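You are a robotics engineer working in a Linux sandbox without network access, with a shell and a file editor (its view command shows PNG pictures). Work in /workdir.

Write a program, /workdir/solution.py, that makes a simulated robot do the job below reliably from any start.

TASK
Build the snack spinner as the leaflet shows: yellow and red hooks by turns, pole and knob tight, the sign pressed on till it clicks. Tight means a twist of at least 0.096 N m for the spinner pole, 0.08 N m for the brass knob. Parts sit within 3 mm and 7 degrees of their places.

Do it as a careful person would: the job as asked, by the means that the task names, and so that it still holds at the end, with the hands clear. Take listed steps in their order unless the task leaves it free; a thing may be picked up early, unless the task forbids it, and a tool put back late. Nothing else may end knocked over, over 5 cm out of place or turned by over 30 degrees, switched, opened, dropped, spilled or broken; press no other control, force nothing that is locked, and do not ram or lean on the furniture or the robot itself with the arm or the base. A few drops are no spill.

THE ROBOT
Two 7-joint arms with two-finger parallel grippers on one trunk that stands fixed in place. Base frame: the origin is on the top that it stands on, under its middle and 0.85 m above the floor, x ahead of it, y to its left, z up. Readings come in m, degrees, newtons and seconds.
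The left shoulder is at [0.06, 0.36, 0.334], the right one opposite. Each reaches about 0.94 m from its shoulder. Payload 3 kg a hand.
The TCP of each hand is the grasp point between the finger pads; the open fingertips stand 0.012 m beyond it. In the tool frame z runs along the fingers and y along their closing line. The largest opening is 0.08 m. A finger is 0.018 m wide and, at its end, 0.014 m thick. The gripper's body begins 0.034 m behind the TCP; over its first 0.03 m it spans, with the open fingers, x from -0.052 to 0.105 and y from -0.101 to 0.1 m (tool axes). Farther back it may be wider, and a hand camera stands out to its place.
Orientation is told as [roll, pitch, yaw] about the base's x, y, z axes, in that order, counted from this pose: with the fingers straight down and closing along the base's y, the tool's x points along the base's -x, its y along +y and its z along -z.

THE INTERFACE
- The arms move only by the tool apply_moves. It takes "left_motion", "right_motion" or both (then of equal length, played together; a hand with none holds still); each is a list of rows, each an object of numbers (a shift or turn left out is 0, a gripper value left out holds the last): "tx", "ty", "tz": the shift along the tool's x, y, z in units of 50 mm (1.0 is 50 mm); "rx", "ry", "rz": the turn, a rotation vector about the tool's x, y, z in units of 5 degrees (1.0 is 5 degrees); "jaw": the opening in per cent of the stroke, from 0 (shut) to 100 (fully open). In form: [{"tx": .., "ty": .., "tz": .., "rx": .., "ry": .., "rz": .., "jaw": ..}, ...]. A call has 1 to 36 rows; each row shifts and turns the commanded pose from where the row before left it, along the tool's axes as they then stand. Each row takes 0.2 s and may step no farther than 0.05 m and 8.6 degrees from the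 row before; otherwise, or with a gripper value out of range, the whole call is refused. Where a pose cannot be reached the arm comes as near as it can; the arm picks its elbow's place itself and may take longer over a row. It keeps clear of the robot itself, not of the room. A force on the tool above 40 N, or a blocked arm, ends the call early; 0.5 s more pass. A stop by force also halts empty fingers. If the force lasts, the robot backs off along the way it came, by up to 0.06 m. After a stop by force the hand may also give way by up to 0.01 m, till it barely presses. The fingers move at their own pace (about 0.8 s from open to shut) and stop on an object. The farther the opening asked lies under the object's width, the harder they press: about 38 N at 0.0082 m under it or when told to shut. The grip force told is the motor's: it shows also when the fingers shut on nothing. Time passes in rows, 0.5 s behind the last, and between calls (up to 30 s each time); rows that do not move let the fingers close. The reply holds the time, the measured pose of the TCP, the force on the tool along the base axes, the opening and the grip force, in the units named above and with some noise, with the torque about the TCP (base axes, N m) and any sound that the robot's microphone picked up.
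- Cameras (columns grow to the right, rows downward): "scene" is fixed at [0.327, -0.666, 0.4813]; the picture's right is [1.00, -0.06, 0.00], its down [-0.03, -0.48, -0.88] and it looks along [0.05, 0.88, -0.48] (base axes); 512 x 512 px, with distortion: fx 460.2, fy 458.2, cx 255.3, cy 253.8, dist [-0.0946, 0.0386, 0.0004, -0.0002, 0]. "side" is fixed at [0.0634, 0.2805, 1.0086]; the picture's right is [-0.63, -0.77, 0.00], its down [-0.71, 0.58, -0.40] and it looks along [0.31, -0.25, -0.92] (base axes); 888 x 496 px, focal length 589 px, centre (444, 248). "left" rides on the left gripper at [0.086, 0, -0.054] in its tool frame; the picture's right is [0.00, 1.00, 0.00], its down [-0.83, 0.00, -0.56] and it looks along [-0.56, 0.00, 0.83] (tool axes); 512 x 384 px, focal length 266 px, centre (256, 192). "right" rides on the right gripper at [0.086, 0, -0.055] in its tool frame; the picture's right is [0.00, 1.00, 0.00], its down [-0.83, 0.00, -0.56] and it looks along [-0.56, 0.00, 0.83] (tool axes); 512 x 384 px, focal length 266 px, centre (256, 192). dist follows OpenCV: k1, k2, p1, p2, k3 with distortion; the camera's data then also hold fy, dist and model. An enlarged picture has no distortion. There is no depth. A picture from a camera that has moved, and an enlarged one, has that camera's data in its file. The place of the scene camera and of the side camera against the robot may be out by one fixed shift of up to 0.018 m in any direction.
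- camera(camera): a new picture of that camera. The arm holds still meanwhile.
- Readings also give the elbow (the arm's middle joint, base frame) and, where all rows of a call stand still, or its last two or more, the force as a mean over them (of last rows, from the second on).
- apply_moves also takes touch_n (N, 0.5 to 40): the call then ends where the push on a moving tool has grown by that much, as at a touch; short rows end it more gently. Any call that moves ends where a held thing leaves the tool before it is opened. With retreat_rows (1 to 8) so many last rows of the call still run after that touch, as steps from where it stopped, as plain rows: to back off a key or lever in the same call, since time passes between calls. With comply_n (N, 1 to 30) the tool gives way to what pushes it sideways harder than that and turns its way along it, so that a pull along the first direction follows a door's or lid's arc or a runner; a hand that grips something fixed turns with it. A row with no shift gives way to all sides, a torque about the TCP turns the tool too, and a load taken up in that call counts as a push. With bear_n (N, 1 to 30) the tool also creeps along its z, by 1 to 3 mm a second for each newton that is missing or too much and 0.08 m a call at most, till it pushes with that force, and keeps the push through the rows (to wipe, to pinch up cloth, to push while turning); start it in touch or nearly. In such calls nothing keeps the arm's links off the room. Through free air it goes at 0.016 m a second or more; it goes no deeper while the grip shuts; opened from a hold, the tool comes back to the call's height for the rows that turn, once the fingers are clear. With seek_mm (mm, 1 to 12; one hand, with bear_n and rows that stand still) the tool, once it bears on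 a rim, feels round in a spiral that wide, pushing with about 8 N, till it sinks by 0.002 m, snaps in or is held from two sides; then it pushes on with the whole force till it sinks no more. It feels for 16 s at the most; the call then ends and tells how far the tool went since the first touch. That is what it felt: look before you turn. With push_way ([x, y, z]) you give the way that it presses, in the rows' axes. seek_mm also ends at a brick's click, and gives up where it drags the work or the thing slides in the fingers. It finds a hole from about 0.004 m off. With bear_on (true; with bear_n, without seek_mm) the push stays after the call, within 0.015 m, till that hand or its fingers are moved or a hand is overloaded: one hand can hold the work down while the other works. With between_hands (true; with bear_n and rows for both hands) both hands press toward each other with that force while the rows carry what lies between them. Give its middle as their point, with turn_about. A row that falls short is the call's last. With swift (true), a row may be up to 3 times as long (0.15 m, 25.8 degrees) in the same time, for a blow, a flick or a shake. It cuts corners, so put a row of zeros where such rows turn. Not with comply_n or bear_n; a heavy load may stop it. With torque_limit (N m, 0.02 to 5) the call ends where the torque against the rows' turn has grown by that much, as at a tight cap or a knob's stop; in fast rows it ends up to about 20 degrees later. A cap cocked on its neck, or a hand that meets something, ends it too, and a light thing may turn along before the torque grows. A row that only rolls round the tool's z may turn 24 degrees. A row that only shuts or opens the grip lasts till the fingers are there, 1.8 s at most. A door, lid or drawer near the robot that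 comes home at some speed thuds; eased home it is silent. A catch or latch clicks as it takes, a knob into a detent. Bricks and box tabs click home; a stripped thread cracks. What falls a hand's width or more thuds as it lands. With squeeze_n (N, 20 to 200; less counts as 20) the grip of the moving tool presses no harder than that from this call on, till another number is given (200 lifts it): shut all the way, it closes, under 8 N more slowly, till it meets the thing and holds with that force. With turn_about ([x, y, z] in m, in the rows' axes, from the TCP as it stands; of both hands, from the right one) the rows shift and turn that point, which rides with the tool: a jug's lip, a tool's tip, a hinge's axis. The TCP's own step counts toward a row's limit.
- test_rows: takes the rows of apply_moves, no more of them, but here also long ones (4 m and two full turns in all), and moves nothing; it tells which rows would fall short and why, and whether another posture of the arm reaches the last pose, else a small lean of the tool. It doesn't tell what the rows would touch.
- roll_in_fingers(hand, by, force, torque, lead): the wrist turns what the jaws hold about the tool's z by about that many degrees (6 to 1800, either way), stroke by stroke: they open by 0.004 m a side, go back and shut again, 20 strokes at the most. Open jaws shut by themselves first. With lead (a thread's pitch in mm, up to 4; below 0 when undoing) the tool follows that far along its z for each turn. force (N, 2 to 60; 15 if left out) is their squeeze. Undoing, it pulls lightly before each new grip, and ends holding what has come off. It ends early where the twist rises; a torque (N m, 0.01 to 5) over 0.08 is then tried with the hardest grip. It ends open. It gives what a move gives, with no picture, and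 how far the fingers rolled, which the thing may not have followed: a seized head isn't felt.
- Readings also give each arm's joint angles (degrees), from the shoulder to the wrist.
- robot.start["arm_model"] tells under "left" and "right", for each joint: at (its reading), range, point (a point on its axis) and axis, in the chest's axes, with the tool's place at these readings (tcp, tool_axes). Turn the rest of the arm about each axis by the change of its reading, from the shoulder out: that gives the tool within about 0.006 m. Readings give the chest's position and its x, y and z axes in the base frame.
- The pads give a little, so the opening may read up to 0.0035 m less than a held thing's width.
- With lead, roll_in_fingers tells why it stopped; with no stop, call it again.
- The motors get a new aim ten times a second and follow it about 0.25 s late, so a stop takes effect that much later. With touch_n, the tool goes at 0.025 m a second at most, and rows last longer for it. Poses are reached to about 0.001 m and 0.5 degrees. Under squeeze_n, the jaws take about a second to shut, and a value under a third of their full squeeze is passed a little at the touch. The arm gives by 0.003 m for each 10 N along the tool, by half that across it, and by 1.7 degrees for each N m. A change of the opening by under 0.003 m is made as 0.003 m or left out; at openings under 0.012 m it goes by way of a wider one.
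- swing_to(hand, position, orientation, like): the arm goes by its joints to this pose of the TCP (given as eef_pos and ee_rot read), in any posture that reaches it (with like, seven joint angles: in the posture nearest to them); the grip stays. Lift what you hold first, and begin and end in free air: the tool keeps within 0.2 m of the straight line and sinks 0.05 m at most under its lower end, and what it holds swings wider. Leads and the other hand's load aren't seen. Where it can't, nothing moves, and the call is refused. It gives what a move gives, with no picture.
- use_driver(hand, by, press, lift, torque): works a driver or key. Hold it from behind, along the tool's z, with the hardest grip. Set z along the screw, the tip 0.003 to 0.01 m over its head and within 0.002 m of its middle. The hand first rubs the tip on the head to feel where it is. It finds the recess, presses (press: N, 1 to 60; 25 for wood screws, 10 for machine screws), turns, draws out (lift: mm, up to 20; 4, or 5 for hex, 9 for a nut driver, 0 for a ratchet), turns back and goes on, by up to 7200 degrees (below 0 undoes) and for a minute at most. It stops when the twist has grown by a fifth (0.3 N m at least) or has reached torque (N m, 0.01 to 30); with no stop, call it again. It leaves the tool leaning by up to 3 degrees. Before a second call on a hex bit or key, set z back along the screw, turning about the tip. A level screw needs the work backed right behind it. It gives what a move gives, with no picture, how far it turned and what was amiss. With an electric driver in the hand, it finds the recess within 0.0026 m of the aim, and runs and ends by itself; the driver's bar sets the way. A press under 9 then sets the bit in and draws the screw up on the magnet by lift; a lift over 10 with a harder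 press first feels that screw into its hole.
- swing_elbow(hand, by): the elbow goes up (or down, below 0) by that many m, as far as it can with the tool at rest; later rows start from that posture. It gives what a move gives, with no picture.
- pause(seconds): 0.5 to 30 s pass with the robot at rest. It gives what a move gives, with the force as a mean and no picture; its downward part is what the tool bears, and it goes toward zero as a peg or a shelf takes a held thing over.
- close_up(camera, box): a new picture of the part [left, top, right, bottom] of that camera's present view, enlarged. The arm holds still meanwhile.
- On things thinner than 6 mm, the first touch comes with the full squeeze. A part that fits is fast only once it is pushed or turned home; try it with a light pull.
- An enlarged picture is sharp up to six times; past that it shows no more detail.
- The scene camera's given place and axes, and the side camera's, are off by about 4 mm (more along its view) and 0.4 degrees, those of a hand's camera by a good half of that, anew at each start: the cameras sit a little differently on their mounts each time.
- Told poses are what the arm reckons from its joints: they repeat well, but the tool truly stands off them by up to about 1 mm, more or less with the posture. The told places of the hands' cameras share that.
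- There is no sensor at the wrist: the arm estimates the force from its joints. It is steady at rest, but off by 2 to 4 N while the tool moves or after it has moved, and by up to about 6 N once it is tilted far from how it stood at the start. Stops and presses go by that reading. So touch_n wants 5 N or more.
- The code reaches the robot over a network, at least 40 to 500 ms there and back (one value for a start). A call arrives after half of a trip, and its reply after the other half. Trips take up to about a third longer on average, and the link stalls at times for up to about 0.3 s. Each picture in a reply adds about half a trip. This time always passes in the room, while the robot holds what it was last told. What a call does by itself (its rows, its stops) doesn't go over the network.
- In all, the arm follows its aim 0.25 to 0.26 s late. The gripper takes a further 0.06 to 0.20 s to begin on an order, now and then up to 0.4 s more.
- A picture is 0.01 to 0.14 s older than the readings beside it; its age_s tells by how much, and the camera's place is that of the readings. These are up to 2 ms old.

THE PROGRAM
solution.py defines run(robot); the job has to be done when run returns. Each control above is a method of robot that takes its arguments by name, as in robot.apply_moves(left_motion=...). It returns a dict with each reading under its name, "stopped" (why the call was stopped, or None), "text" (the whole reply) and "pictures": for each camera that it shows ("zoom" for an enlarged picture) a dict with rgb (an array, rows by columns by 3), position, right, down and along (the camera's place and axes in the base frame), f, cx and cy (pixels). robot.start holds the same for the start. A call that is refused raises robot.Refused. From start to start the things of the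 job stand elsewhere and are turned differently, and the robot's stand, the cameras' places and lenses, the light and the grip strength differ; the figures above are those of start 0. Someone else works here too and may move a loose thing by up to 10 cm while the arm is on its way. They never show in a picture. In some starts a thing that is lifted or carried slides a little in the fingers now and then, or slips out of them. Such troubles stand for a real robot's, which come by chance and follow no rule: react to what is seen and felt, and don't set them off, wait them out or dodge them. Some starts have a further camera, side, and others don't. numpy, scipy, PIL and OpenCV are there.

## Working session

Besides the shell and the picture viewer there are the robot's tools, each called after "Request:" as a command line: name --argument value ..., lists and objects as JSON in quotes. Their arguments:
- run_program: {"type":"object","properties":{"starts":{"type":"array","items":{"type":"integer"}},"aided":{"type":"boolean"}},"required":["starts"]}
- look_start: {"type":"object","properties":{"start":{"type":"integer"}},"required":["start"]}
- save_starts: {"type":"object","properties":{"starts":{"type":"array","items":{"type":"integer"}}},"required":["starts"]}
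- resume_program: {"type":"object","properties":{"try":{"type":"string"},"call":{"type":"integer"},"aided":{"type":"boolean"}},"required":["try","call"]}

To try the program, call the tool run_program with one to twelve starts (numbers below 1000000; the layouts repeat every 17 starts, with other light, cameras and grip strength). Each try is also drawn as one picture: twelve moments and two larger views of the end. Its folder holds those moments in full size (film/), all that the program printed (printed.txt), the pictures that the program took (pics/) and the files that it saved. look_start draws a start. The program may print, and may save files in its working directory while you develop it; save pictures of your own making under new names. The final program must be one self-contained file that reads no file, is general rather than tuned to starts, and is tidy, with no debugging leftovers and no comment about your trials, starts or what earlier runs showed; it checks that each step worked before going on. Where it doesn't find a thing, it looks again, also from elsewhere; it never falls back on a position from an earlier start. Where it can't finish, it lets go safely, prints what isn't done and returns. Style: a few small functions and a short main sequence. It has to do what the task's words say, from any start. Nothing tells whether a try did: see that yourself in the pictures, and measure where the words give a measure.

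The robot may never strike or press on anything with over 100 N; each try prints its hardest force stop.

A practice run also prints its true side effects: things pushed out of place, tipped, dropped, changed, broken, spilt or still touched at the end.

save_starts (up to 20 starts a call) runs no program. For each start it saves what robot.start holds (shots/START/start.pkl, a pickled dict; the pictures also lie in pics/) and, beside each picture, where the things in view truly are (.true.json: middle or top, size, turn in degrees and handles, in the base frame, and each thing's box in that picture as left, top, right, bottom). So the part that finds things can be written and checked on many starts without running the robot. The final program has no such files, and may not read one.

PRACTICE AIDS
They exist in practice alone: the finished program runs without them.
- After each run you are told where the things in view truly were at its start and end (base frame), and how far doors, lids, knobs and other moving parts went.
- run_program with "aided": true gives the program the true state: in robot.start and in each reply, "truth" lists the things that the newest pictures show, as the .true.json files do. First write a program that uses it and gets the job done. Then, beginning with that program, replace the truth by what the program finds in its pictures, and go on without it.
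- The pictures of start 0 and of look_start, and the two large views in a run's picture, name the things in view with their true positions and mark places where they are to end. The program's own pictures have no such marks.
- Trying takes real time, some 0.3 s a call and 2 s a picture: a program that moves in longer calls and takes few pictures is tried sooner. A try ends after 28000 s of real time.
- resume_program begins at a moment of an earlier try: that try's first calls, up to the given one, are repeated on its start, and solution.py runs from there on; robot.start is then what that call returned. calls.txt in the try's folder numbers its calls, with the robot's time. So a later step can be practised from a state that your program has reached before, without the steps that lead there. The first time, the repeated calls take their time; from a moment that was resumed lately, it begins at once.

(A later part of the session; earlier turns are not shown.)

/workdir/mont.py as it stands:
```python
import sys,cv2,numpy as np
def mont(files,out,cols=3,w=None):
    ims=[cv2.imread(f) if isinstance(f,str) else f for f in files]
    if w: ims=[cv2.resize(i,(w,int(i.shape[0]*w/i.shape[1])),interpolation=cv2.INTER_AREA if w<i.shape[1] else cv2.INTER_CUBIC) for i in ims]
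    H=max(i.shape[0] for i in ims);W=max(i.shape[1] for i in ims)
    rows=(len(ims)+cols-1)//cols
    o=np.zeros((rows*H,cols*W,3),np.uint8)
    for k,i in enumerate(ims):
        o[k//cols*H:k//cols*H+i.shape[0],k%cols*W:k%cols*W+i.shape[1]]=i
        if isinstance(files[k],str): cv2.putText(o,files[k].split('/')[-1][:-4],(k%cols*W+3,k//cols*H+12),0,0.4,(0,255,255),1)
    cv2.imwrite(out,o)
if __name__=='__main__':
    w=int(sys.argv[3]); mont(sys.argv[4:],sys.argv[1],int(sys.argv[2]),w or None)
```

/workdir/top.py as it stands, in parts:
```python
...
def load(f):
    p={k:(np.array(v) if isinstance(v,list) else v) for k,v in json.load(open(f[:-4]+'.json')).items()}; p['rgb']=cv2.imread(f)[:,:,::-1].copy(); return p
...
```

View /workdir/pics/sv.png

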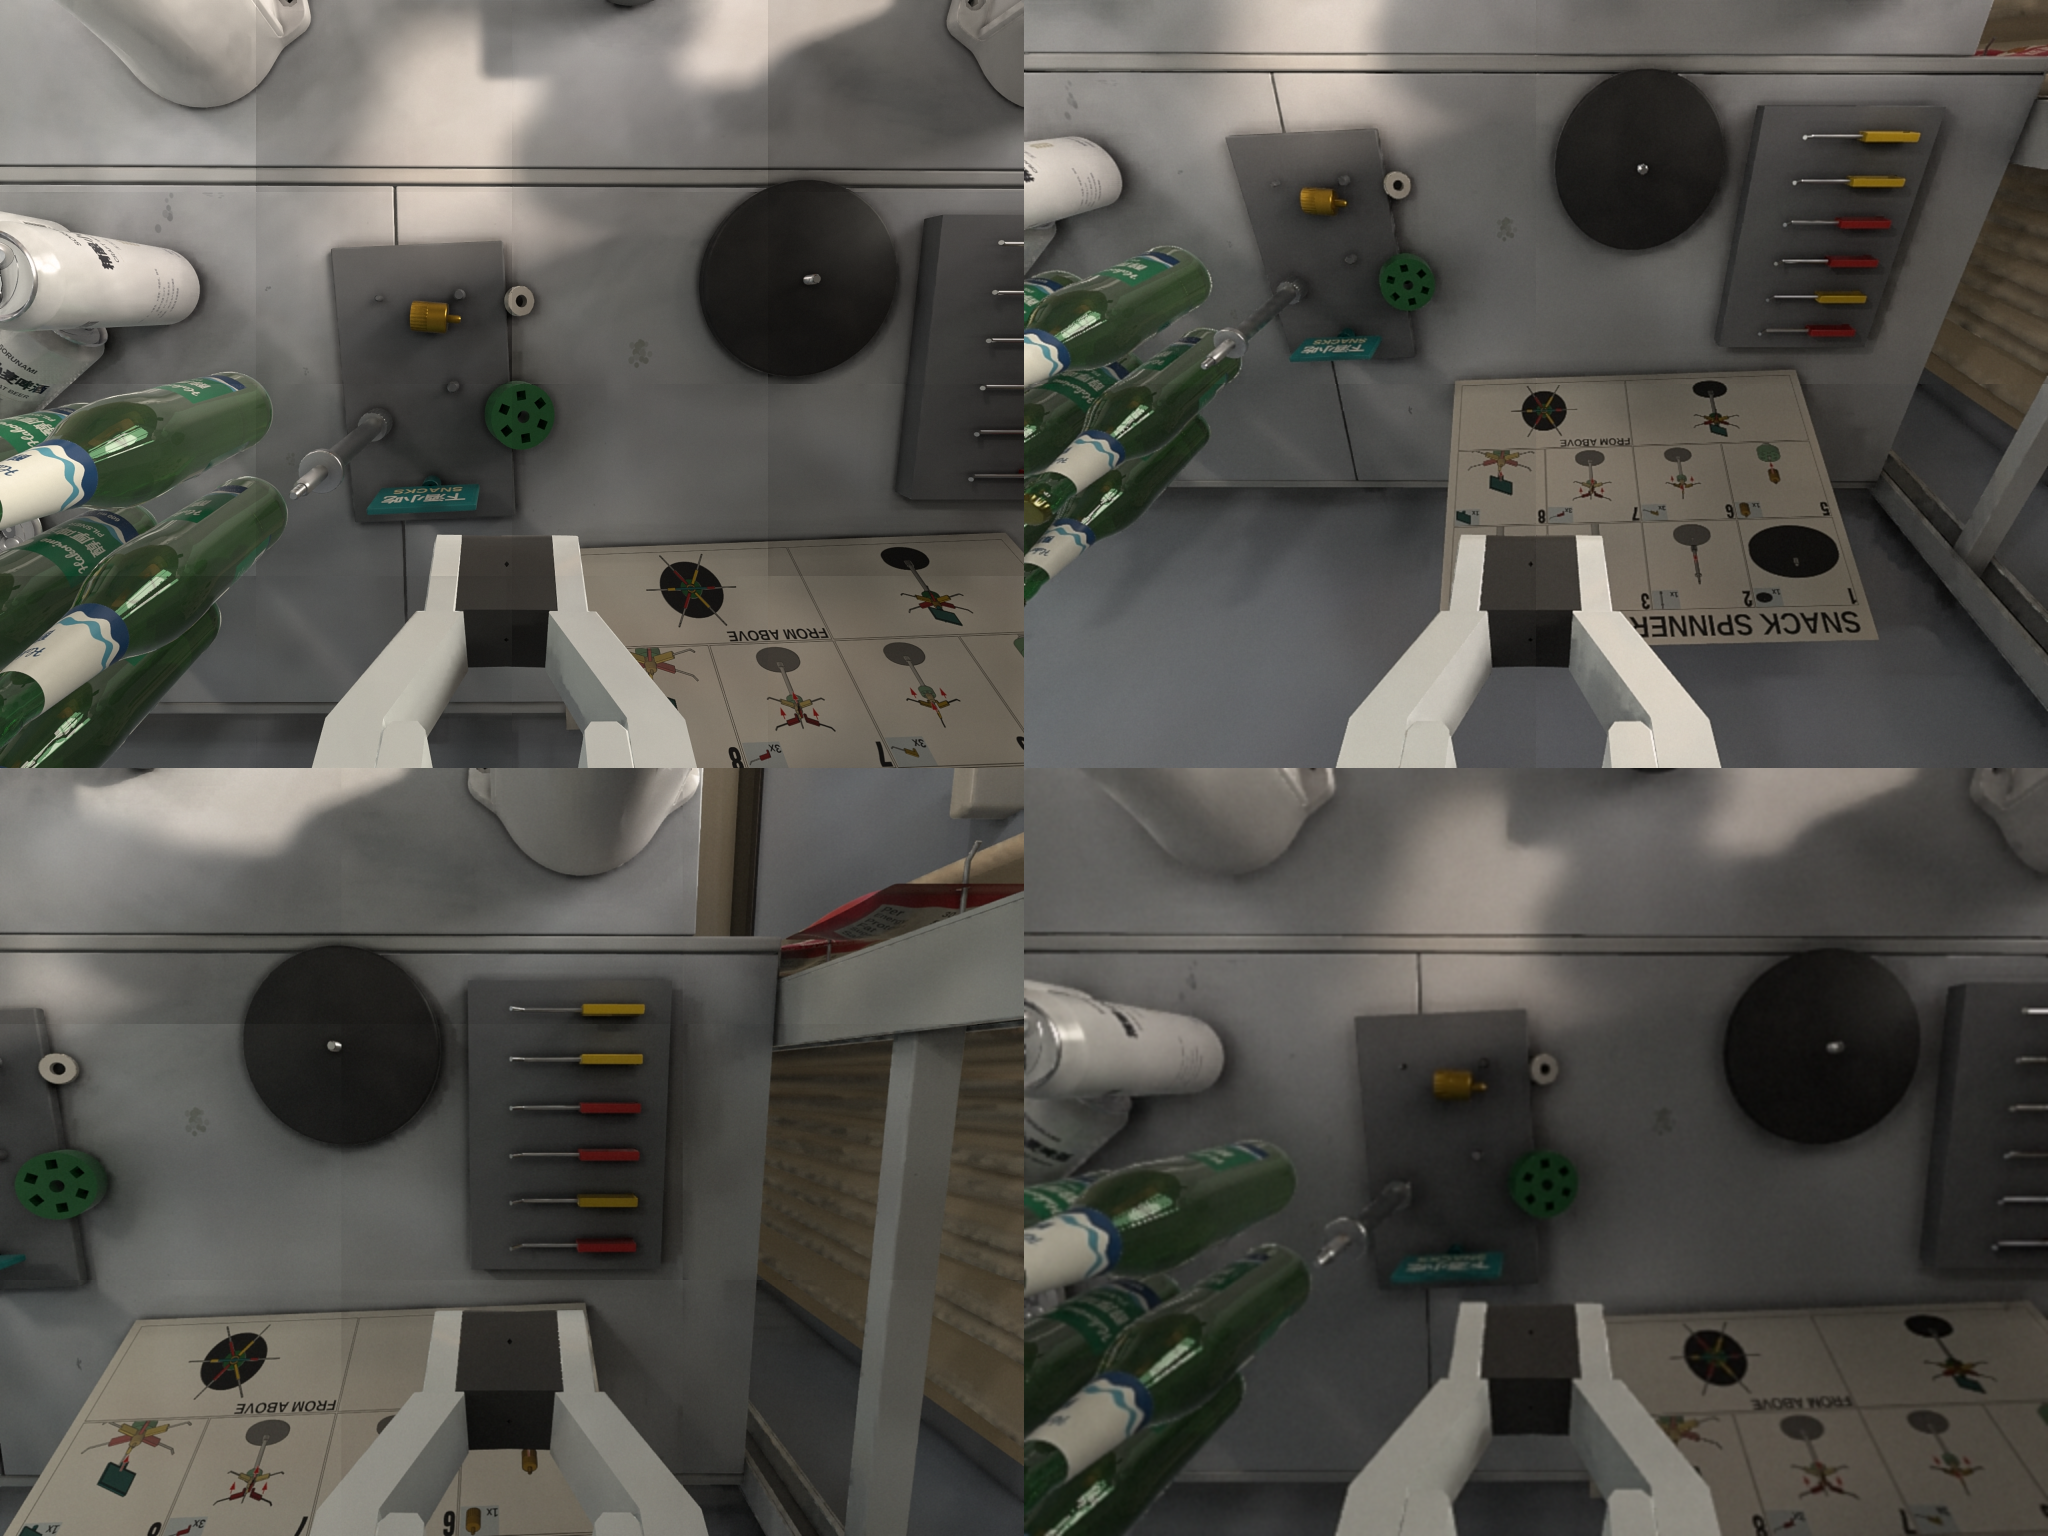

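Request:
run_program --starts '[3,7,8,9,10,11,12,13,14,15,16]' --aided true

```text
start 3: the program ran to its end; ended at 30 s after 48 calls; force stops 0; side effects: none; picture: runs/042_start3/film.png
truly, at the start (base frame, m): spinner foot middle [0.274, 0.104, 0.018], turned -131.0 degrees; bearing ring middle [0.259, -0.153, 0.014], turned 135.0 degrees; spinner hub middle [0.356, -0.095, 0.021], turned -87.0 degrees; yellow hook middle [0.245, 0.354, 0.023], turned -90.0 degrees; yellow hook middle [0.285, 0.354, 0.023], turned -90.0 degrees; red hook middle [0.325, 0.354, 0.023], turned -90.0 degrees; red hook middle [0.365, 0.354, 0.023], turned -90.0 degrees; yellow hook middle [0.405, 0.354, 0.023], turned -90.0 degrees; red hook middle [0.445, 0.354, 0.023], turned -90.0 degrees; spinner pole middle [0.389, -0.163, 0.106], turned -87.0 degrees; brass knob middle [0.325, -0.174, 0.023], turned 39.0 degrees; snack sign middle [0.447, -0.116, 0.042], turned -87.0 degrees; spinner leaflet middle [0.62, 0.066, 0.133], turned -88.0 degrees; right curtain middle [0.176, 0.723, 0.359], slid to 0.6446 (shut 0.0, open 0.806); hook board middle [0.345, 0.35, 0.011], turned -90.0 degrees; bean packet middle [0.18, 0.59, 0.06], turned -90.0 degrees
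truly, at the end (base frame, m): spinner foot middle [0.274, 0.104, 0.018], turned -131.0 degrees; bearing ring middle [0.259, -0.153, 0.014], turned 135.0 degrees; spinner hub middle [0.356, -0.095, 0.021], turned -87.0 degrees; yellow hook middle [0.245, 0.354, 0.023], turned -90.0 degrees; yellow hook middle [0.285, 0.354, 0.023], turned -90.0 degrees; red hook middle [0.325, 0.354, 0.023], turned -90.0 degrees; red hook middle [0.365, 0.354, 0.023], turned -90.0 degrees; yellow hook middle [0.405, 0.354, 0.023], turned -90.0 degrees; red hook middle [0.445, 0.354, 0.023], turned -90.0 degrees; spinner pole middle [0.389, -0.163, 0.106], turned -87.0 degrees; brass knob middle [0.325, -0.174, 0.023], turned 39.0 degrees; snack sign middle [0.447, -0.116, 0.042], turned -87.0 degrees; hook board middle [0.345, 0.35, 0.011], turned -90.0 degrees; crown cap middle [0.392, -0.351, 0.273], turned -76.0 degrees; crown cap middle [0.49, -0.343, 0.273], turned -52.0 degrees; crown cap middle [0.513, -0.463, 0.273], turned -112.0 degrees
truly, parts that move: right curtain slides from 0 (shut) to 806 (open) mm: 644.6 at the start, 644.6 to 644.6 on the way, 644.6 at the end; ring pull turns from 0 (shut) to 85 (open) degrees: -0 at the start, -0 to -0 on the way, -0 at the end
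cal left 0.84 [-0.43  0.9  -0.21] [-0.02 -0.03  0.  ]
cal right 0.9 [ 2.03 -0.64 -5.05] [0.04 0.03 0.02]
refused left [-12. -37.  11. 149.   7.  68.  -6.] [  0. -60.   0. 125.   0.  85. -45.]

start 7: the program ran to its end; ended at 45 s after 48 calls; force stops 0; side effects: none; picture: runs/042_start7/film.png
truly, at the start (base frame, m): spinner foot middle [0.258, 0.218, 0.018], turned -128.0 degrees; bearing ring middle [0.42, 0.041, 0.004], turned -160.0 degrees; spinner hub middle [0.325, -0.119, 0.021], turned -16.0 degrees; yellow hook middle [0.263, 0.446, 0.023], turned -82.0 degrees; yellow hook middle [0.302, 0.452, 0.023], turned -82.0 degrees; red hook middle [0.342, 0.457, 0.023], turned -82.0 degrees; red hook middle [0.382, 0.462, 0.023], turned -82.0 degrees; yellow hook middle [0.421, 0.467, 0.023], turned -82.0 degrees; red hook middle [0.461, 0.473, 0.023], turned -82.0 degrees; spinner pole middle [0.387, -0.125, 0.106], turned -92.0 degrees; brass knob middle [0.259, -0.014, 0.023], turned 169.0 degrees; snack sign middle [0.449, -0.082, 0.042], turned -92.0 degrees; spinner leaflet middle [0.634, 0.208, 0.133], turned -88.0 degrees; crown cap middle [0.49, -0.243, 0.273], turned -52.0 degrees; hook board middle [0.363, 0.455, 0.011], turned -82.0 degrees; crown cap middle [0.392, -0.251, 0.273], turned -76.0 degrees
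truly, at the end (base frame, m): spinner foot middle [0.258, 0.218, 0.018], turned -128.0 degrees; bearing ring middle [0.42, 0.041, 0.004], turned -160.0 degrees; spinner hub middle [0.325, -0.119, 0.021], turned -16.0 degrees; yellow hook middle [0.263, 0.446, 0.023], turned -82.0 degrees; yellow hook middle [0.302, 0.452, 0.023], turned -82.0 degrees; red hook middle [0.342, 0.457, 0.023], turned -82.0 degrees; red hook middle [0.382, 0.462, 0.023], turned -82.0 degrees; yellow hook middle [0.421, 0.467, 0.023], turned -82.0 degrees; red hook middle [0.461, 0.473, 0.023], turned -82.0 degrees; spinner pole middle [0.387, -0.125, 0.106], turned -92.0 degrees; brass knob middle [0.259, -0.014, 0.023], turned 169.0 degrees; snack sign middle [0.449, -0.082, 0.042], turned -92.0 degrees; crown cap middle [0.421, -0.385, 0.273], turned -98.0 degrees; crown cap middle [0.392, -0.251, 0.273], turned -76.0 degrees; hook board middle [0.363, 0.455, 0.011], turned -82.0 degrees; spinner leaflet middle [0.634, 0.208, 0.133], turned -88.0 degrees
truly, parts that move: ring pull turns from 0 (shut) to 85 (open) degrees: -0 at the start, -0 to -0 on the way, -0 at the end
cal left 0.82 [1.62 1.2  4.04] [ 0.03 -0.05  0.  ]
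cal right 0.91 [ 1.48  0.17 -6.86] [ 0.03 -0.04 -0.17]
refused left [-12. -30.  10. 145.   6.  66.  -5.] [  0. -60.   0. 125.   0.  85. -45.]

start 8: the program ran to its end; ended at 22 s after 46 calls; force stops 0; side effects: none; picture: runs/042_start8/film.png
truly, at the start (base frame, m): spinner foot middle [0.362, 0.165, 0.018], turned -113.0 degrees; bearing ring middle [0.231, -0.117, 0.011], turned 74.0 degrees; spinner hub middle [0.36, -0.027, 0.021], turned -138.0 degrees; yellow hook middle [0.257, 0.397, 0.023], turned -85.0 degrees; yellow hook middle [0.297, 0.4, 0.023], turned -85.0 degrees; red hook middle [0.336, 0.403, 0.023], turned -85.0 degrees; red hook middle [0.376, 0.406, 0.023], turned -85.0 degrees; yellow hook middle [0.416, 0.41, 0.023], turned -85.0 degrees; red hook middle [0.456, 0.413, 0.023], turned -85.0 degrees; spinner pole middle [0.391, -0.139, 0.106], turned -93.0 degrees; brass knob middle [0.277, -0.077, 0.023], turned 0.0 degrees; snack sign middle [0.454, -0.098, 0.042], turned -93.0 degrees; spinner leaflet middle [0.613, 0.112, 0.133], turned -92.0 degrees; right curtain middle [0.176, 0.773, 0.359], slid to 0.6446 (shut 0.0, open 0.806); bean packet middle [0.18, 0.64, 0.06], turned -90.0 degrees; hook board middle [0.357, 0.401, 0.011], turned -85.0 degrees
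truly, at the end (base frame, m): spinner foot middle [0.362, 0.165, 0.018], turned -113.0 degrees; bearing ring middle [0.231, -0.117, 0.011], turned 74.0 degrees; spinner hub middle [0.36, -0.027, 0.021], turned -138.0 degrees; yellow hook middle [0.257, 0.397, 0.023], turned -85.0 degrees; yellow hook middle [0.297, 0.4, 0.023], turned -85.0 degrees; red hook middle [0.336, 0.403, 0.023], turned -85.0 degrees; red hook middle [0.376, 0.406, 0.023], turned -85.0 degrees; yellow hook middle [0.416, 0.41, 0.023], turned -85.0 degrees; red hook middle [0.456, 0.413, 0.023], turned -85.0 degrees; spinner pole middle [0.391, -0.139, 0.106], turned -93.0 degrees; brass knob middle [0.277, -0.077, 0.023], turned 0.0 degrees; snack sign middle [0.454, -0.098, 0.042], turned -93.0 degrees; hook board middle [0.357, 0.401, 0.011], turned -85.0 degrees; crown cap middle [0.392, -0.301, 0.273], turned -76.0 degrees; crown cap middle [0.49, -0.293, 0.273], turned -52.0 degrees; crown cap middle [0.513, -0.413, 0.273], turned -112.0 degrees
truly, parts that move: right curtain slides from 0 (shut) to 806 (open) mm: 644.6 at the start, 644.6 to 644.6 on the way, 644.6 at the end; ring pull turns from 0 (shut) to 85 (open) degrees: -0 at the start, -0 to -0 on the way, -0 at the end
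cal left 0.89 [ 2.45  1.17 -2.36] [0.04 0.02 0.11]
cal right 0.9 [ 1.98  1.41 -5.55] [ 0.02 -0.03 -0.17]

start 9: the program ran to its end; ended at 40 s after 49 calls; force stops 0; side effects: none; picture: runs/042_start9/film.png
truly, at the start (base frame, m): spinner foot middle [0.244, 0.098, 0.018], turned -106.0 degrees; bearing ring middle [0.483, -0.134, 0.011], turned -180.0 degrees; spinner hub middle [0.35, -0.07, 0.02], turned 103.0 degrees; yellow hook middle [0.239, 0.359, 0.023], turned -94.0 degrees; yellow hook middle [0.279, 0.356, 0.023], turned -94.0 degrees; red hook middle [0.319, 0.353, 0.023], turned -94.0 degrees; red hook middle [0.359, 0.351, 0.023], turned -94.0 degrees; yellow hook middle [0.399, 0.348, 0.023], turned -94.0 degrees; red hook middle [0.439, 0.345, 0.023], turned -94.0 degrees; spinner pole middle [0.35, -0.204, 0.106], turned -111.0 degrees; brass knob middle [0.27, -0.162, 0.023], turned 95.0 degrees; snack sign middle [0.422, -0.183, 0.042], turned -111.0 degrees; spinner leaflet middle [0.624, 0.095, 0.133], turned -93.0 degrees; hook board middle [0.339, 0.348, 0.011], turned -94.0 degrees; bean packet middle [0.18, 0.59, 0.06], turned -90.0 degrees; right curtain middle [0.176, 0.723, 0.359], slid to 0.6446 (shut 0.0, open 0.806)
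truly, at the end (base frame, m): spinner foot middle [0.244, 0.098, 0.018], turned -106.0 degrees; bearing ring middle [0.483, -0.134, 0.011], turned -180.0 degrees; spinner hub middle [0.35, -0.07, 0.02], turned 103.0 degrees; yellow hook middle [0.239, 0.359, 0.023], turned -94.0 degrees; yellow hook middle [0.279, 0.356, 0.023], turned -94.0 degrees; red hook middle [0.319, 0.353, 0.023], turned -94.0 degrees; red hook middle [0.359, 0.351, 0.023], turned -94.0 degrees; yellow hook middle [0.399, 0.348, 0.023], turned -94.0 degrees; red hook middle [0.439, 0.345, 0.023], turned -94.0 degrees; spinner pole middle [0.35, -0.204, 0.106], turned -111.0 degrees; brass knob middle [0.27, -0.162, 0.023], turned 95.0 degrees; snack sign middle [0.422, -0.183, 0.042], turned -111.0 degrees; hook board middle [0.339, 0.348, 0.011], turned -94.0 degrees; crown cap middle [0.392, -0.351, 0.273], turned -76.0 degrees; crown cap middle [0.421, -0.485, 0.273], turned -98.0 degrees; crown cap middle [0.49, -0.343, 0.273], turned -52.0 degrees
truly, parts that move: right curtain slides from 0 (shut) to 806 (open) mm: 644.6 at the start, 644.6 to 644.6 on the way, 644.6 at the end; ring pull turns from 0 (shut) to 85 (open) degrees: -0 at the start, -0 to -0 on the way, -0 at the end
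cal left 0.9 [-0.99  1.69 -4.84] [-0.01 -0.02  0.04]
cal right 0.84 [ 0.36 -2.78  1.87] [0.03 0.1  0.16]
refused left [-11. -19.  11. 152.   5.  47.  -4.] [  0. -60.   0. 125.   0.  85. -45.]
refused left [ -6. -40.   6. 138.   3.  66. -25.] [  0. -60.   0. 125.   0.  85. -45.]
  rows [  2. -60.  -0. 125.  -1.  85. -44.] [ 0.35 -0.3  -0.64] None

start 10: the program ran to its end; ended at 23 s after 46 calls; force stops 0; side effects: none; picture: runs/042_start10/film.png
truly, at the start (base frame, m): spinner foot middle [0.33, 0.143, 0.018], turned 85.0 degrees; bearing ring middle [0.427, -0.081, 0.012], turned 127.0 degrees; spinner hub middle [0.33, -0.129, 0.021], turned -93.0 degrees; yellow hook middle [0.256, 0.358, 0.023], turned -92.0 degrees; yellow hook middle [0.296, 0.357, 0.023], turned -92.0 degrees; red hook middle [0.336, 0.355, 0.023], turned -92.0 degrees; red hook middle [0.376, 0.354, 0.023], turned -92.0 degrees; yellow hook middle [0.416, 0.353, 0.023], turned -92.0 degrees; red hook middle [0.456, 0.351, 0.023], turned -92.0 degrees; spinner pole middle [0.356, -0.201, 0.106], turned -93.0 degrees; brass knob middle [0.286, -0.227, 0.023], turned -115.0 degrees; snack sign middle [0.418, -0.159, 0.042], turned -93.0 degrees; spinner leaflet middle [0.599, 0.099, 0.133], turned -90.0 degrees; right curtain middle [0.175, 0.723, 0.359], slid to 0.6446 (shut 0.0, open 0.806); hook board middle [0.356, 0.351, 0.011], turned -92.0 degrees; bean packet middle [0.18, 0.59, 0.06], turned -90.0 degrees
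truly, at the end (base frame, m): spinner foot middle [0.33, 0.143, 0.018], turned 85.0 degrees; bearing ring middle [0.427, -0.081, 0.012], turned 127.0 degrees; spinner hub middle [0.33, -0.129, 0.021], turned -93.0 degrees; yellow hook middle [0.256, 0.358, 0.023], turned -92.0 degrees; yellow hook middle [0.296, 0.357, 0.023], turned -92.0 degrees; red hook middle [0.336, 0.355, 0.023], turned -92.0 degrees; red hook middle [0.376, 0.354, 0.023], turned -92.0 degrees; yellow hook middle [0.416, 0.353, 0.023], turned -92.0 degrees; red hook middle [0.456, 0.351, 0.023], turned -92.0 degrees; spinner pole middle [0.356, -0.201, 0.106], turned -93.0 degrees; brass knob middle [0.286, -0.227, 0.023], turned -115.0 degrees; snack sign middle [0.418, -0.159, 0.042], turned -93.0 degrees; hook board middle [0.356, 0.351, 0.011], turned -92.0 degrees; crown cap middle [0.392, -0.351, 0.273], turned -76.0 degrees; crown cap middle [0.49, -0.343, 0.273], turned -52.0 degrees; spinner leaflet middle [0.599, 0.099, 0.133], turned -90.0 degrees
truly, parts that move: right curtain slides from 0 (shut) to 806 (open) mm: 644.6 at the start, 644.6 to 644.6 on the way, 644.6 at the end; ring pull turns from 0 (shut) to 85 (open) degrees: -0 at the start, -0 to -0 on the way, -0 at the end
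cal left 0.81 [0.43 0.27 2.81] [ 0.04 -0.09 -0.13]
cal right 0.81 [0.33 2.39 3.58] [0.03 0.12 0.18]

start 11: the program ran to its end; ended at 47 s after 48 calls; force stops 0; side effects: none; picture: runs/042_start11/film.png
truly, at the start (base frame, m): spinner foot middle [0.282, 0.115, 0.018], turned -160.0 degrees; bearing ring middle [0.293, -0.111, 0.014], turned -5.0 degrees; spinner hub middle [0.351, -0.096, 0.021], turned -95.0 degrees; yellow hook middle [0.254, 0.357, 0.023], turned -94.0 degrees; yellow hook middle [0.294, 0.355, 0.023], turned -94.0 degrees; red hook middle [0.334, 0.352, 0.023], turned -94.0 degrees; red hook middle [0.374, 0.349, 0.023], turned -94.0 degrees; yellow hook middle [0.414, 0.346, 0.023], turned -94.0 degrees; red hook middle [0.454, 0.343, 0.023], turned -94.0 degrees; spinner pole middle [0.375, -0.169, 0.106], turned -95.0 degrees; brass knob middle [0.281, -0.056, 0.023], turned -76.0 degrees; snack sign middle [0.439, -0.13, 0.042], turned -95.0 degrees; spinner leaflet middle [0.607, 0.059, 0.133], turned -89.0 degrees; right curtain middle [0.175, 0.723, 0.359], slid to 0.6446 (shut 0.0, open 0.806); hook board middle [0.354, 0.346, 0.011], turned -94.0 degrees; bean packet middle [0.18, 0.59, 0.06], turned -90.0 degrees
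truly, at the end (base frame, m): spinner foot middle [0.282, 0.115, 0.018], turned -160.0 degrees; bearing ring middle [0.293, -0.111, 0.014], turned -5.0 degrees; spinner hub middle [0.351, -0.096, 0.021], turned -95.0 degrees; yellow hook middle [0.254, 0.357, 0.023], turned -94.0 degrees; yellow hook middle [0.294, 0.355, 0.023], turned -94.0 degrees; red hook middle [0.334, 0.352, 0.023], turned -94.0 degrees; red hook middle [0.374, 0.349, 0.023], turned -94.0 degrees; yellow hook middle [0.414, 0.346, 0.023], turned -94.0 degrees; red hook middle [0.454, 0.343, 0.023], turned -94.0 degrees; spinner pole middle [0.375, -0.169, 0.106], turned -95.0 degrees; brass knob middle [0.281, -0.056, 0.023], turned -76.0 degrees; snack sign middle [0.439, -0.13, 0.042], turned -95.0 degrees; hook board middle [0.354, 0.346, 0.011], turned -94.0 degrees; crown cap middle [0.392, -0.351, 0.273], turned -76.0 degrees; crown cap middle [0.49, -0.343, 0.273], turned -52.0 degrees; crown cap middle [0.513, -0.463, 0.273], turned -112.0 degrees
truly, parts that move: right curtain slides from 0 (shut) to 806 (open) mm: 644.6 at the start, 644.6 to 644.6 on the way, 644.6 at the end; ring pull turns from 0 (shut) to 85 (open) degrees: -0 at the start, -0 to -0 on the way, -0 at the end
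cal left 0.91 [ 0.55 -1.23 -3.82] [0.06 0.01 0.07]
cal right 0.86 [ 2.18 -0.75  0.25] [ 0.05  0.02 -0.  ]
refused left [-12. -29.  10. 145.   6.  64.  -5.] [  0. -60.   0. 125.   0.  85. -45.]

start 12: the program ran to its end; ended at 27 s after 48 calls; force stops 0; side effects: none; picture: runs/042_start12/film.png
truly, at the start (base frame, m): spinner foot middle [0.37, 0.095, 0.018], turned -23.0 degrees; bearing ring middle [0.248, -0.051, 0.004], turned 32.0 degrees; spinner hub middle [0.348, -0.109, 0.021], turned 22.0 degrees; yellow hook middle [0.265, 0.36, 0.023], turned -95.0 degrees; yellow hook middle [0.304, 0.357, 0.023], turned -95.0 degrees; red hook middle [0.344, 0.354, 0.023], turned -95.0 degrees; red hook middle [0.384, 0.351, 0.023], turned -95.0 degrees; yellow hook middle [0.424, 0.347, 0.023], turned -95.0 degrees; red hook middle [0.464, 0.344, 0.023], turned -95.0 degrees; spinner pole middle [0.366, -0.222, 0.106], turned -98.0 degrees; brass knob middle [0.289, -0.207, 0.023], turned 50.0 degrees; snack sign middle [0.431, -0.185, 0.042], turned -98.0 degrees; spinner leaflet middle [0.63, 0.059, 0.133], turned -88.0 degrees; hook board middle [0.364, 0.348, 0.011], turned -95.0 degrees; crown cap middle [0.49, -0.343, 0.273], turned -52.0 degrees; pole board middle [0.342, -0.173, 0.011], turned -98.0 degrees
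truly, at the end (base frame, m): spinner foot middle [0.37, 0.095, 0.018], turned -23.0 degrees; bearing ring middle [0.248, -0.051, 0.004], turned 32.0 degrees; spinner hub middle [0.348, -0.109, 0.021], turned 22.0 degrees; yellow hook middle [0.265, 0.36, 0.023], turned -95.0 degrees; yellow hook middle [0.304, 0.357, 0.023], turned -95.0 degrees; red hook middle [0.344, 0.354, 0.023], turned -95.0 degrees; red hook middle [0.384, 0.351, 0.023], turned -95.0 degrees; yellow hook middle [0.424, 0.347, 0.023], turned -95.0 degrees; red hook middle [0.464, 0.344, 0.023], turned -95.0 degrees; spinner pole middle [0.366, -0.222, 0.106], turned -98.0 degrees; brass knob middle [0.289, -0.207, 0.023], turned 50.0 degrees; snack sign middle [0.431, -0.185, 0.042], turned -98.0 degrees; hook board middle [0.364, 0.348, 0.011], turned -95.0 degrees; crown cap middle [0.392, -0.351, 0.273], turned -76.0 degrees; crown cap middle [0.421, -0.485, 0.273], turned -98.0 degrees; crown cap middle [0.49, -0.343, 0.273], turned -52.0 degrees
truly, parts that move: ring pull turns from 0 (shut) to 85 (open) degrees: -0 at the start, -0 to -0 on the way, -0 at the end
cal left 0.81 [0.97 1.39 3.48] [ 0.05 -0.05 -0.  ]
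cal right 0.88 [ 1.65 -2.17 -2.34] [0.03 0.08 0.1 ]
refused left [  0. -34.  -0. 148.  -0.  65.   0.] [  0. -60.   0. 125.   0.  85. -45.]

start 13: the program ran to its end; ended at 31 s after 48 calls; force stops 0; side effects: none; picture: runs/042_start13/film.png
truly, at the start (base frame, m): spinner foot middle [0.354, 0.152, 0.018], turned 176.0 degrees; bearing ring middle [0.484, -0.209, 0.004], turned 55.0 degrees; spinner hub middle [0.377, -0.067, 0.021], turned 171.0 degrees; yellow hook middle [0.245, 0.354, 0.023], turned -90.0 degrees; yellow hook middle [0.285, 0.354, 0.023], turned -90.0 degrees; red hook middle [0.325, 0.354, 0.023], turned -90.0 degrees; red hook middle [0.365, 0.354, 0.023], turned -90.0 degrees; yellow hook middle [0.405, 0.354, 0.023], turned -90.0 degrees; red hook middle [0.445, 0.354, 0.023], turned -90.0 degrees; spinner pole middle [0.375, -0.185, 0.106], turned -90.0 degrees; snack sign middle [0.435, -0.14, 0.042], turned -90.0 degrees; spinner leaflet middle [0.626, 0.029, 0.133], turned -91.0 degrees; crown cap middle [0.49, -0.343, 0.273], turned -52.0 degrees; hook board middle [0.345, 0.35, 0.011], turned -90.0 degrees; right curtain middle [0.176, 0.723, 0.359], slid to 0.6446 (shut 0.0, open 0.806); crown cap middle [0.392, -0.351, 0.273], turned -76.0 degrees
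truly, at the end (base frame, m): spinner foot middle [0.354, 0.152, 0.018], turned 176.0 degrees; bearing ring middle [0.484, -0.209, 0.004], turned 55.0 degrees; spinner hub middle [0.377, -0.067, 0.021], turned 171.0 degrees; yellow hook middle [0.245, 0.354, 0.023], turned -90.0 degrees; yellow hook middle [0.285, 0.354, 0.023], turned -90.0 degrees; red hook middle [0.325, 0.354, 0.023], turned -90.0 degrees; red hook middle [0.365, 0.354, 0.023], turned -90.0 degrees; yellow hook middle [0.405, 0.354, 0.023], turned -90.0 degrees; red hook middle [0.445, 0.354, 0.023], turned -90.0 degrees; spinner pole middle [0.375, -0.185, 0.106], turned -90.0 degrees; brass knob middle [0.155, -0.126, 0.013], turned -2.0 degrees; snack sign middle [0.435, -0.14, 0.042], turned -90.0 degrees; hook board middle [0.345, 0.35, 0.011], turned -90.0 degrees; crown cap middle [0.392, -0.351, 0.273], turned -76.0 degrees; crown cap middle [0.421, -0.485, 0.273], turned -98.0 degrees; crown cap middle [0.49, -0.343, 0.273], turned -52.0 degrees
truly, parts that move: right curtain slides from 0 (shut) to 806 (open) mm: 644.6 at the start, 644.6 to 644.6 on the way, 644.6 at the end; ring pull turns from 0 (shut) to 85 (open) degrees: -0 at the start, -0 to -0 on the way, -0 at the end
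cal left 0.82 [-0.4   1.43  3.48] [0.02 0.07 0.26]
cal right 0.86 [ 1.56 -0.46 -3.54] [0.03 0.09 0.22]
refused left [ -9. -32.   8. 148.   5.  64.  -4.] [  0. -60.   0. 125.   0.  85. -45.]

start 14: the program ran to its end; ended at 23 s after 48 calls; force stops 0; side effects: none; picture: runs/042_start14/film.png
truly, at the start (base frame, m): spinner foot middle [0.301, 0.099, 0.018], turned 58.0 degrees; bearing ring middle [0.217, -0.138, 0.014], turned -66.0 degrees; spinner hub middle [0.365, -0.168, 0.021], turned 15.0 degrees; yellow hook middle [0.245, 0.354, 0.023], turned -90.0 degrees; yellow hook middle [0.285, 0.354, 0.023], turned -90.0 degrees; red hook middle [0.325, 0.354, 0.023], turned -90.0 degrees; red hook middle [0.365, 0.354, 0.023], turned -90.0 degrees; yellow hook middle [0.405, 0.354, 0.023], turned -90.0 degrees; red hook middle [0.445, 0.354, 0.023], turned -90.0 degrees; spinner pole middle [0.365, -0.229, 0.106], turned -86.0 degrees; brass knob middle [0.213, -0.2, 0.023], turned -131.0 degrees; snack sign middle [0.422, -0.18, 0.042], turned -86.0 degrees; spinner leaflet middle [0.593, 0.127, 0.133], turned -92.0 degrees; right curtain middle [0.176, 0.723, 0.359], slid to 0.6446 (shut 0.0, open 0.806); bean packet middle [0.18, 0.59, 0.06], turned -90.0 degrees; hook board middle [0.345, 0.35, 0.011], turned -90.0 degrees
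truly, at the end (base frame, m): spinner foot middle [0.301, 0.099, 0.018], turned 58.0 degrees; bearing ring middle [0.217, -0.138, 0.014], turned -66.0 degrees; spinner hub middle [0.365, -0.168, 0.021], turned 15.0 degrees; yellow hook middle [0.245, 0.354, 0.023], turned -90.0 degrees; yellow hook middle [0.285, 0.354, 0.023], turned -90.0 degrees; red hook middle [0.325, 0.354, 0.023], turned -90.0 degrees; red hook middle [0.365, 0.354, 0.023], turned -90.0 degrees; yellow hook middle [0.405, 0.354, 0.023], turned -90.0 degrees; red hook middle [0.445, 0.354, 0.023], turned -90.0 degrees; spinner pole middle [0.365, -0.229, 0.106], turned -86.0 degrees; brass knob middle [0.213, -0.2, 0.023], turned -131.0 degrees; snack sign middle [0.422, -0.18, 0.042], turned -86.0 degrees; hook board middle [0.345, 0.35, 0.011], turned -90.0 degrees; crown cap middle [0.392, -0.351, 0.273], turned -76.0 degrees; crown cap middle [0.421, -0.485, 0.273], turned -98.0 degrees; spinner leaflet middle [0.593, 0.127, 0.133], turned -92.0 degrees
truly, parts that move: right curtain slides from 0 (shut) to 806 (open) mm: 644.6 at the start, 644.6 to 644.6 on the way, 644.6 at the end; ring pull turns from 0 (shut) to 85 (open) degrees: -0 at the start, -0 to -0 on the way, -0 at the end
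cal left 0.85 [ 0.13  2.22 -1.7 ] [ 0.03 -0.04  0.06]
cal right 0.88 [ 0.07 -0.21  0.73] [0.02 0.02 0.03]
refused left [-16. -33.  16. 156.  10.  56.  -8.] [  0. -60.   0. 125.   0.  85. -45.]

start 15: the program ran to its end; ended at 30 s after 49 calls; force stops 0; side effects: none; picture: runs/042_start15/film.png
truly, at the start (base frame, m): spinner foot middle [0.301, 0.13, 0.018], turned -178.0 degrees; bearing ring middle [0.464, -0.165, 0.01], turned -122.0 degrees; spinner hub middle [0.357, -0.055, 0.017], turned -41.0 degrees; yellow hook middle [0.258, 0.363, 0.023], turned -92.0 degrees; yellow hook middle [0.298, 0.361, 0.023], turned -92.0 degrees; red hook middle [0.338, 0.36, 0.023], turned -92.0 degrees; red hook middle [0.378, 0.359, 0.023], turned -92.0 degrees; yellow hook middle [0.418, 0.357, 0.023], turned -92.0 degrees; red hook middle [0.458, 0.356, 0.023], turned -92.0 degrees; spinner pole middle [0.361, -0.192, 0.106], turned -93.0 degrees; brass knob middle [0.163, -0.01, 0.013], turned -44.0 degrees; snack sign middle [0.424, -0.15, 0.042], turned -93.0 degrees; spinner leaflet middle [0.627, 0.13, 0.133], turned -86.0 degrees; hook board middle [0.358, 0.355, 0.011], turned -92.0 degrees; right curtain middle [0.175, 0.723, 0.359], slid to 0.6446 (shut 0.0, open 0.806); bean packet middle [0.18, 0.59, 0.06], turned -90.0 degrees
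truly, at the end (base frame, m): spinner foot middle [0.301, 0.13, 0.018], turned -178.0 degrees; bearing ring middle [0.464, -0.165, 0.01], turned -122.0 degrees; spinner hub middle [0.357, -0.055, 0.017], turned -41.0 degrees; yellow hook middle [0.258, 0.363, 0.023], turned -92.0 degrees; yellow hook middle [0.298, 0.361, 0.023], turned -92.0 degrees; red hook middle [0.338, 0.36, 0.023], turned -92.0 degrees; red hook middle [0.378, 0.359, 0.023], turned -92.0 degrees; yellow hook middle [0.418, 0.357, 0.023], turned -92.0 degrees; red hook middle [0.458, 0.356, 0.023], turned -92.0 degrees; spinner pole middle [0.361, -0.192, 0.106], turned -93.0 degrees; brass knob middle [0.163, -0.01, 0.013], turned -44.0 degrees; snack sign middle [0.424, -0.15, 0.042], turned -93.0 degrees; hook board middle [0.358, 0.355, 0.011], turned -92.0 degrees; crown cap middle [0.392, -0.351, 0.273], turned -76.0 degrees; crown cap middle [0.49, -0.343, 0.273], turned -52.0 degrees; spinner leaflet middle [0.627, 0.13, 0.133], turned -86.0 degrees
truly, parts that move: right curtain slides from 0 (shut) to 806 (open) mm: 644.6 at the start, 644.6 to 644.6 on the way, 644.6 at the end; ring pull turns from 0 (shut) to 85 (open) degrees: -0 at the start, -0 to -0 on the way, -0 at the end
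cal left 0.88 [ 0.41  2.35 -6.22] [ 0.02 -0.11 -0.21]
cal right 0.82 [ 2.16 -0.56 -0.28] [ 0.05 -0.02 -0.05]
refused left [-11. -23.  11. 148.   5.  55.  -4.] [  0. -60.   0. 125.   0.  85. -45.]
refused left [ -5. -41.   5. 136.   2.  70. -24.] [  0. -60.   0. 125.   0.  85. -45.]
  rows [  2. -60.  -1. 125.  -1.  85. -44.] [0.55 1.   0.06] None

start 16: the program ran to its end; ended at 24 s after 48 calls; force stops 0; side effects: none; picture: runs/042_start16/film.png
truly, at the start (base frame, m): spinner foot middle [0.254, 0.105, 0.018], turned 8.0 degrees; bearing ring middle [0.223, -0.149, 0.014], turned 147.0 degrees; spinner hub middle [0.307, -0.098, 0.021], turned 14.0 degrees; yellow hook middle [0.245, 0.356, 0.023], turned -93.0 degrees; yellow hook middle [0.285, 0.354, 0.023], turned -93.0 degrees; red hook middle [0.325, 0.351, 0.023], turned -93.0 degrees; red hook middle [0.365, 0.349, 0.023], turned -93.0 degrees; yellow hook middle [0.405, 0.346, 0.023], turned -93.0 degrees; red hook middle [0.445, 0.344, 0.023], turned -93.0 degrees; spinner pole middle [0.362, -0.205, 0.106], turned -89.0 degrees; brass knob middle [0.287, -0.203, 0.023], turned -110.0 degrees; snack sign middle [0.421, -0.16, 0.042], turned -89.0 degrees; spinner leaflet middle [0.613, 0.071, 0.133], turned -83.0 degrees; hook board middle [0.345, 0.346, 0.011], turned -93.0 degrees; right curtain middle [0.176, 0.723, 0.359], slid to 0.6446 (shut 0.0, open 0.806); bean packet middle [0.18, 0.59, 0.06], turned -90.0 degrees
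truly, at the end (base frame, m): spinner foot middle [0.254, 0.105, 0.018], turned 8.0 degrees; bearing ring middle [0.223, -0.149, 0.014], turned 147.0 degrees; spinner hub middle [0.307, -0.098, 0.021], turned 14.0 degrees; yellow hook middle [0.245, 0.356, 0.023], turned -93.0 degrees; yellow hook middle [0.285, 0.354, 0.023], turned -93.0 degrees; red hook middle [0.325, 0.351, 0.023], turned -93.0 degrees; red hook middle [0.365, 0.349, 0.023], turned -93.0 degrees; yellow hook middle [0.405, 0.346, 0.023], turned -93.0 degrees; red hook middle [0.445, 0.344, 0.023], turned -93.0 degrees; spinner pole middle [0.362, -0.205, 0.106], turned -89.0 degrees; brass knob middle [0.287, -0.203, 0.023], turned -110.0 degrees; snack sign middle [0.421, -0.16, 0.042], turned -89.0 degrees; hook board middle [0.345, 0.346, 0.011], turned -93.0 degrees; crown cap middle [0.392, -0.351, 0.273], turned -76.0 degrees; crown cap middle [0.421, -0.485, 0.273], turned -98.0 degrees; crown cap middle [0.49, -0.343, 0.273], turned -52.0 degrees
truly, parts that move: right curtain slides from 0 (shut) to 806 (open) mm: 644.6 at the start, 644.6 to 644.6 on the way, 644.6 at the end; ring pull turns from 0 (shut) to 85 (open) degrees: -0 at the start, -0 to -0 on the way, -0 at the end
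cal left 0.92 [ 3.61 -0.02 -3.24] [0.06 0.12 0.23]
cal right 0.89 [ 2.36 -3.75  1.34] [0.   0.03 0.  ]
refused left [ -4. -36.   3. 149.   2.  67.  -2.] [  0. -60.   0. 125.   0.  85. -45.]
```

```bash
cd /workdir && for n in 3 7 8 9 10 11 12 13 14 15 16; do cp runs/042_start$n/survey.pkl surveys/$n.pkl; done; ls surveys; du -sh runs surveys
cat > sv2.py <<'E'
import pickle,sys,cv2,numpy as np
from mont import mont
k=int(sys.argv[1])
ims=[]
for n in range(17):
    out,truth=pickle.load(open(f'surveys/{n}.pkl','rb'))
    im=out[k]['whole']['rgb'][:,:,::-1].copy(); cv2.putText(im,str(n),(5,20),0,0.7,(0,255,255),2); ims.append(im)
mont(ims[1:],'pics/sv.png',4,512)
E
python3 sv2.py 0
```

```text
0.pkl
1.pkl
10.pkl
11.pkl
12.pkl
13.pkl
14.pkl
15.pkl
16.pkl
2.pkl
3.pkl
4.pkl
5.pkl
6.pkl
7.pkl
8.pkl
9.pkl
1.1G	runs
307M	surveys
```

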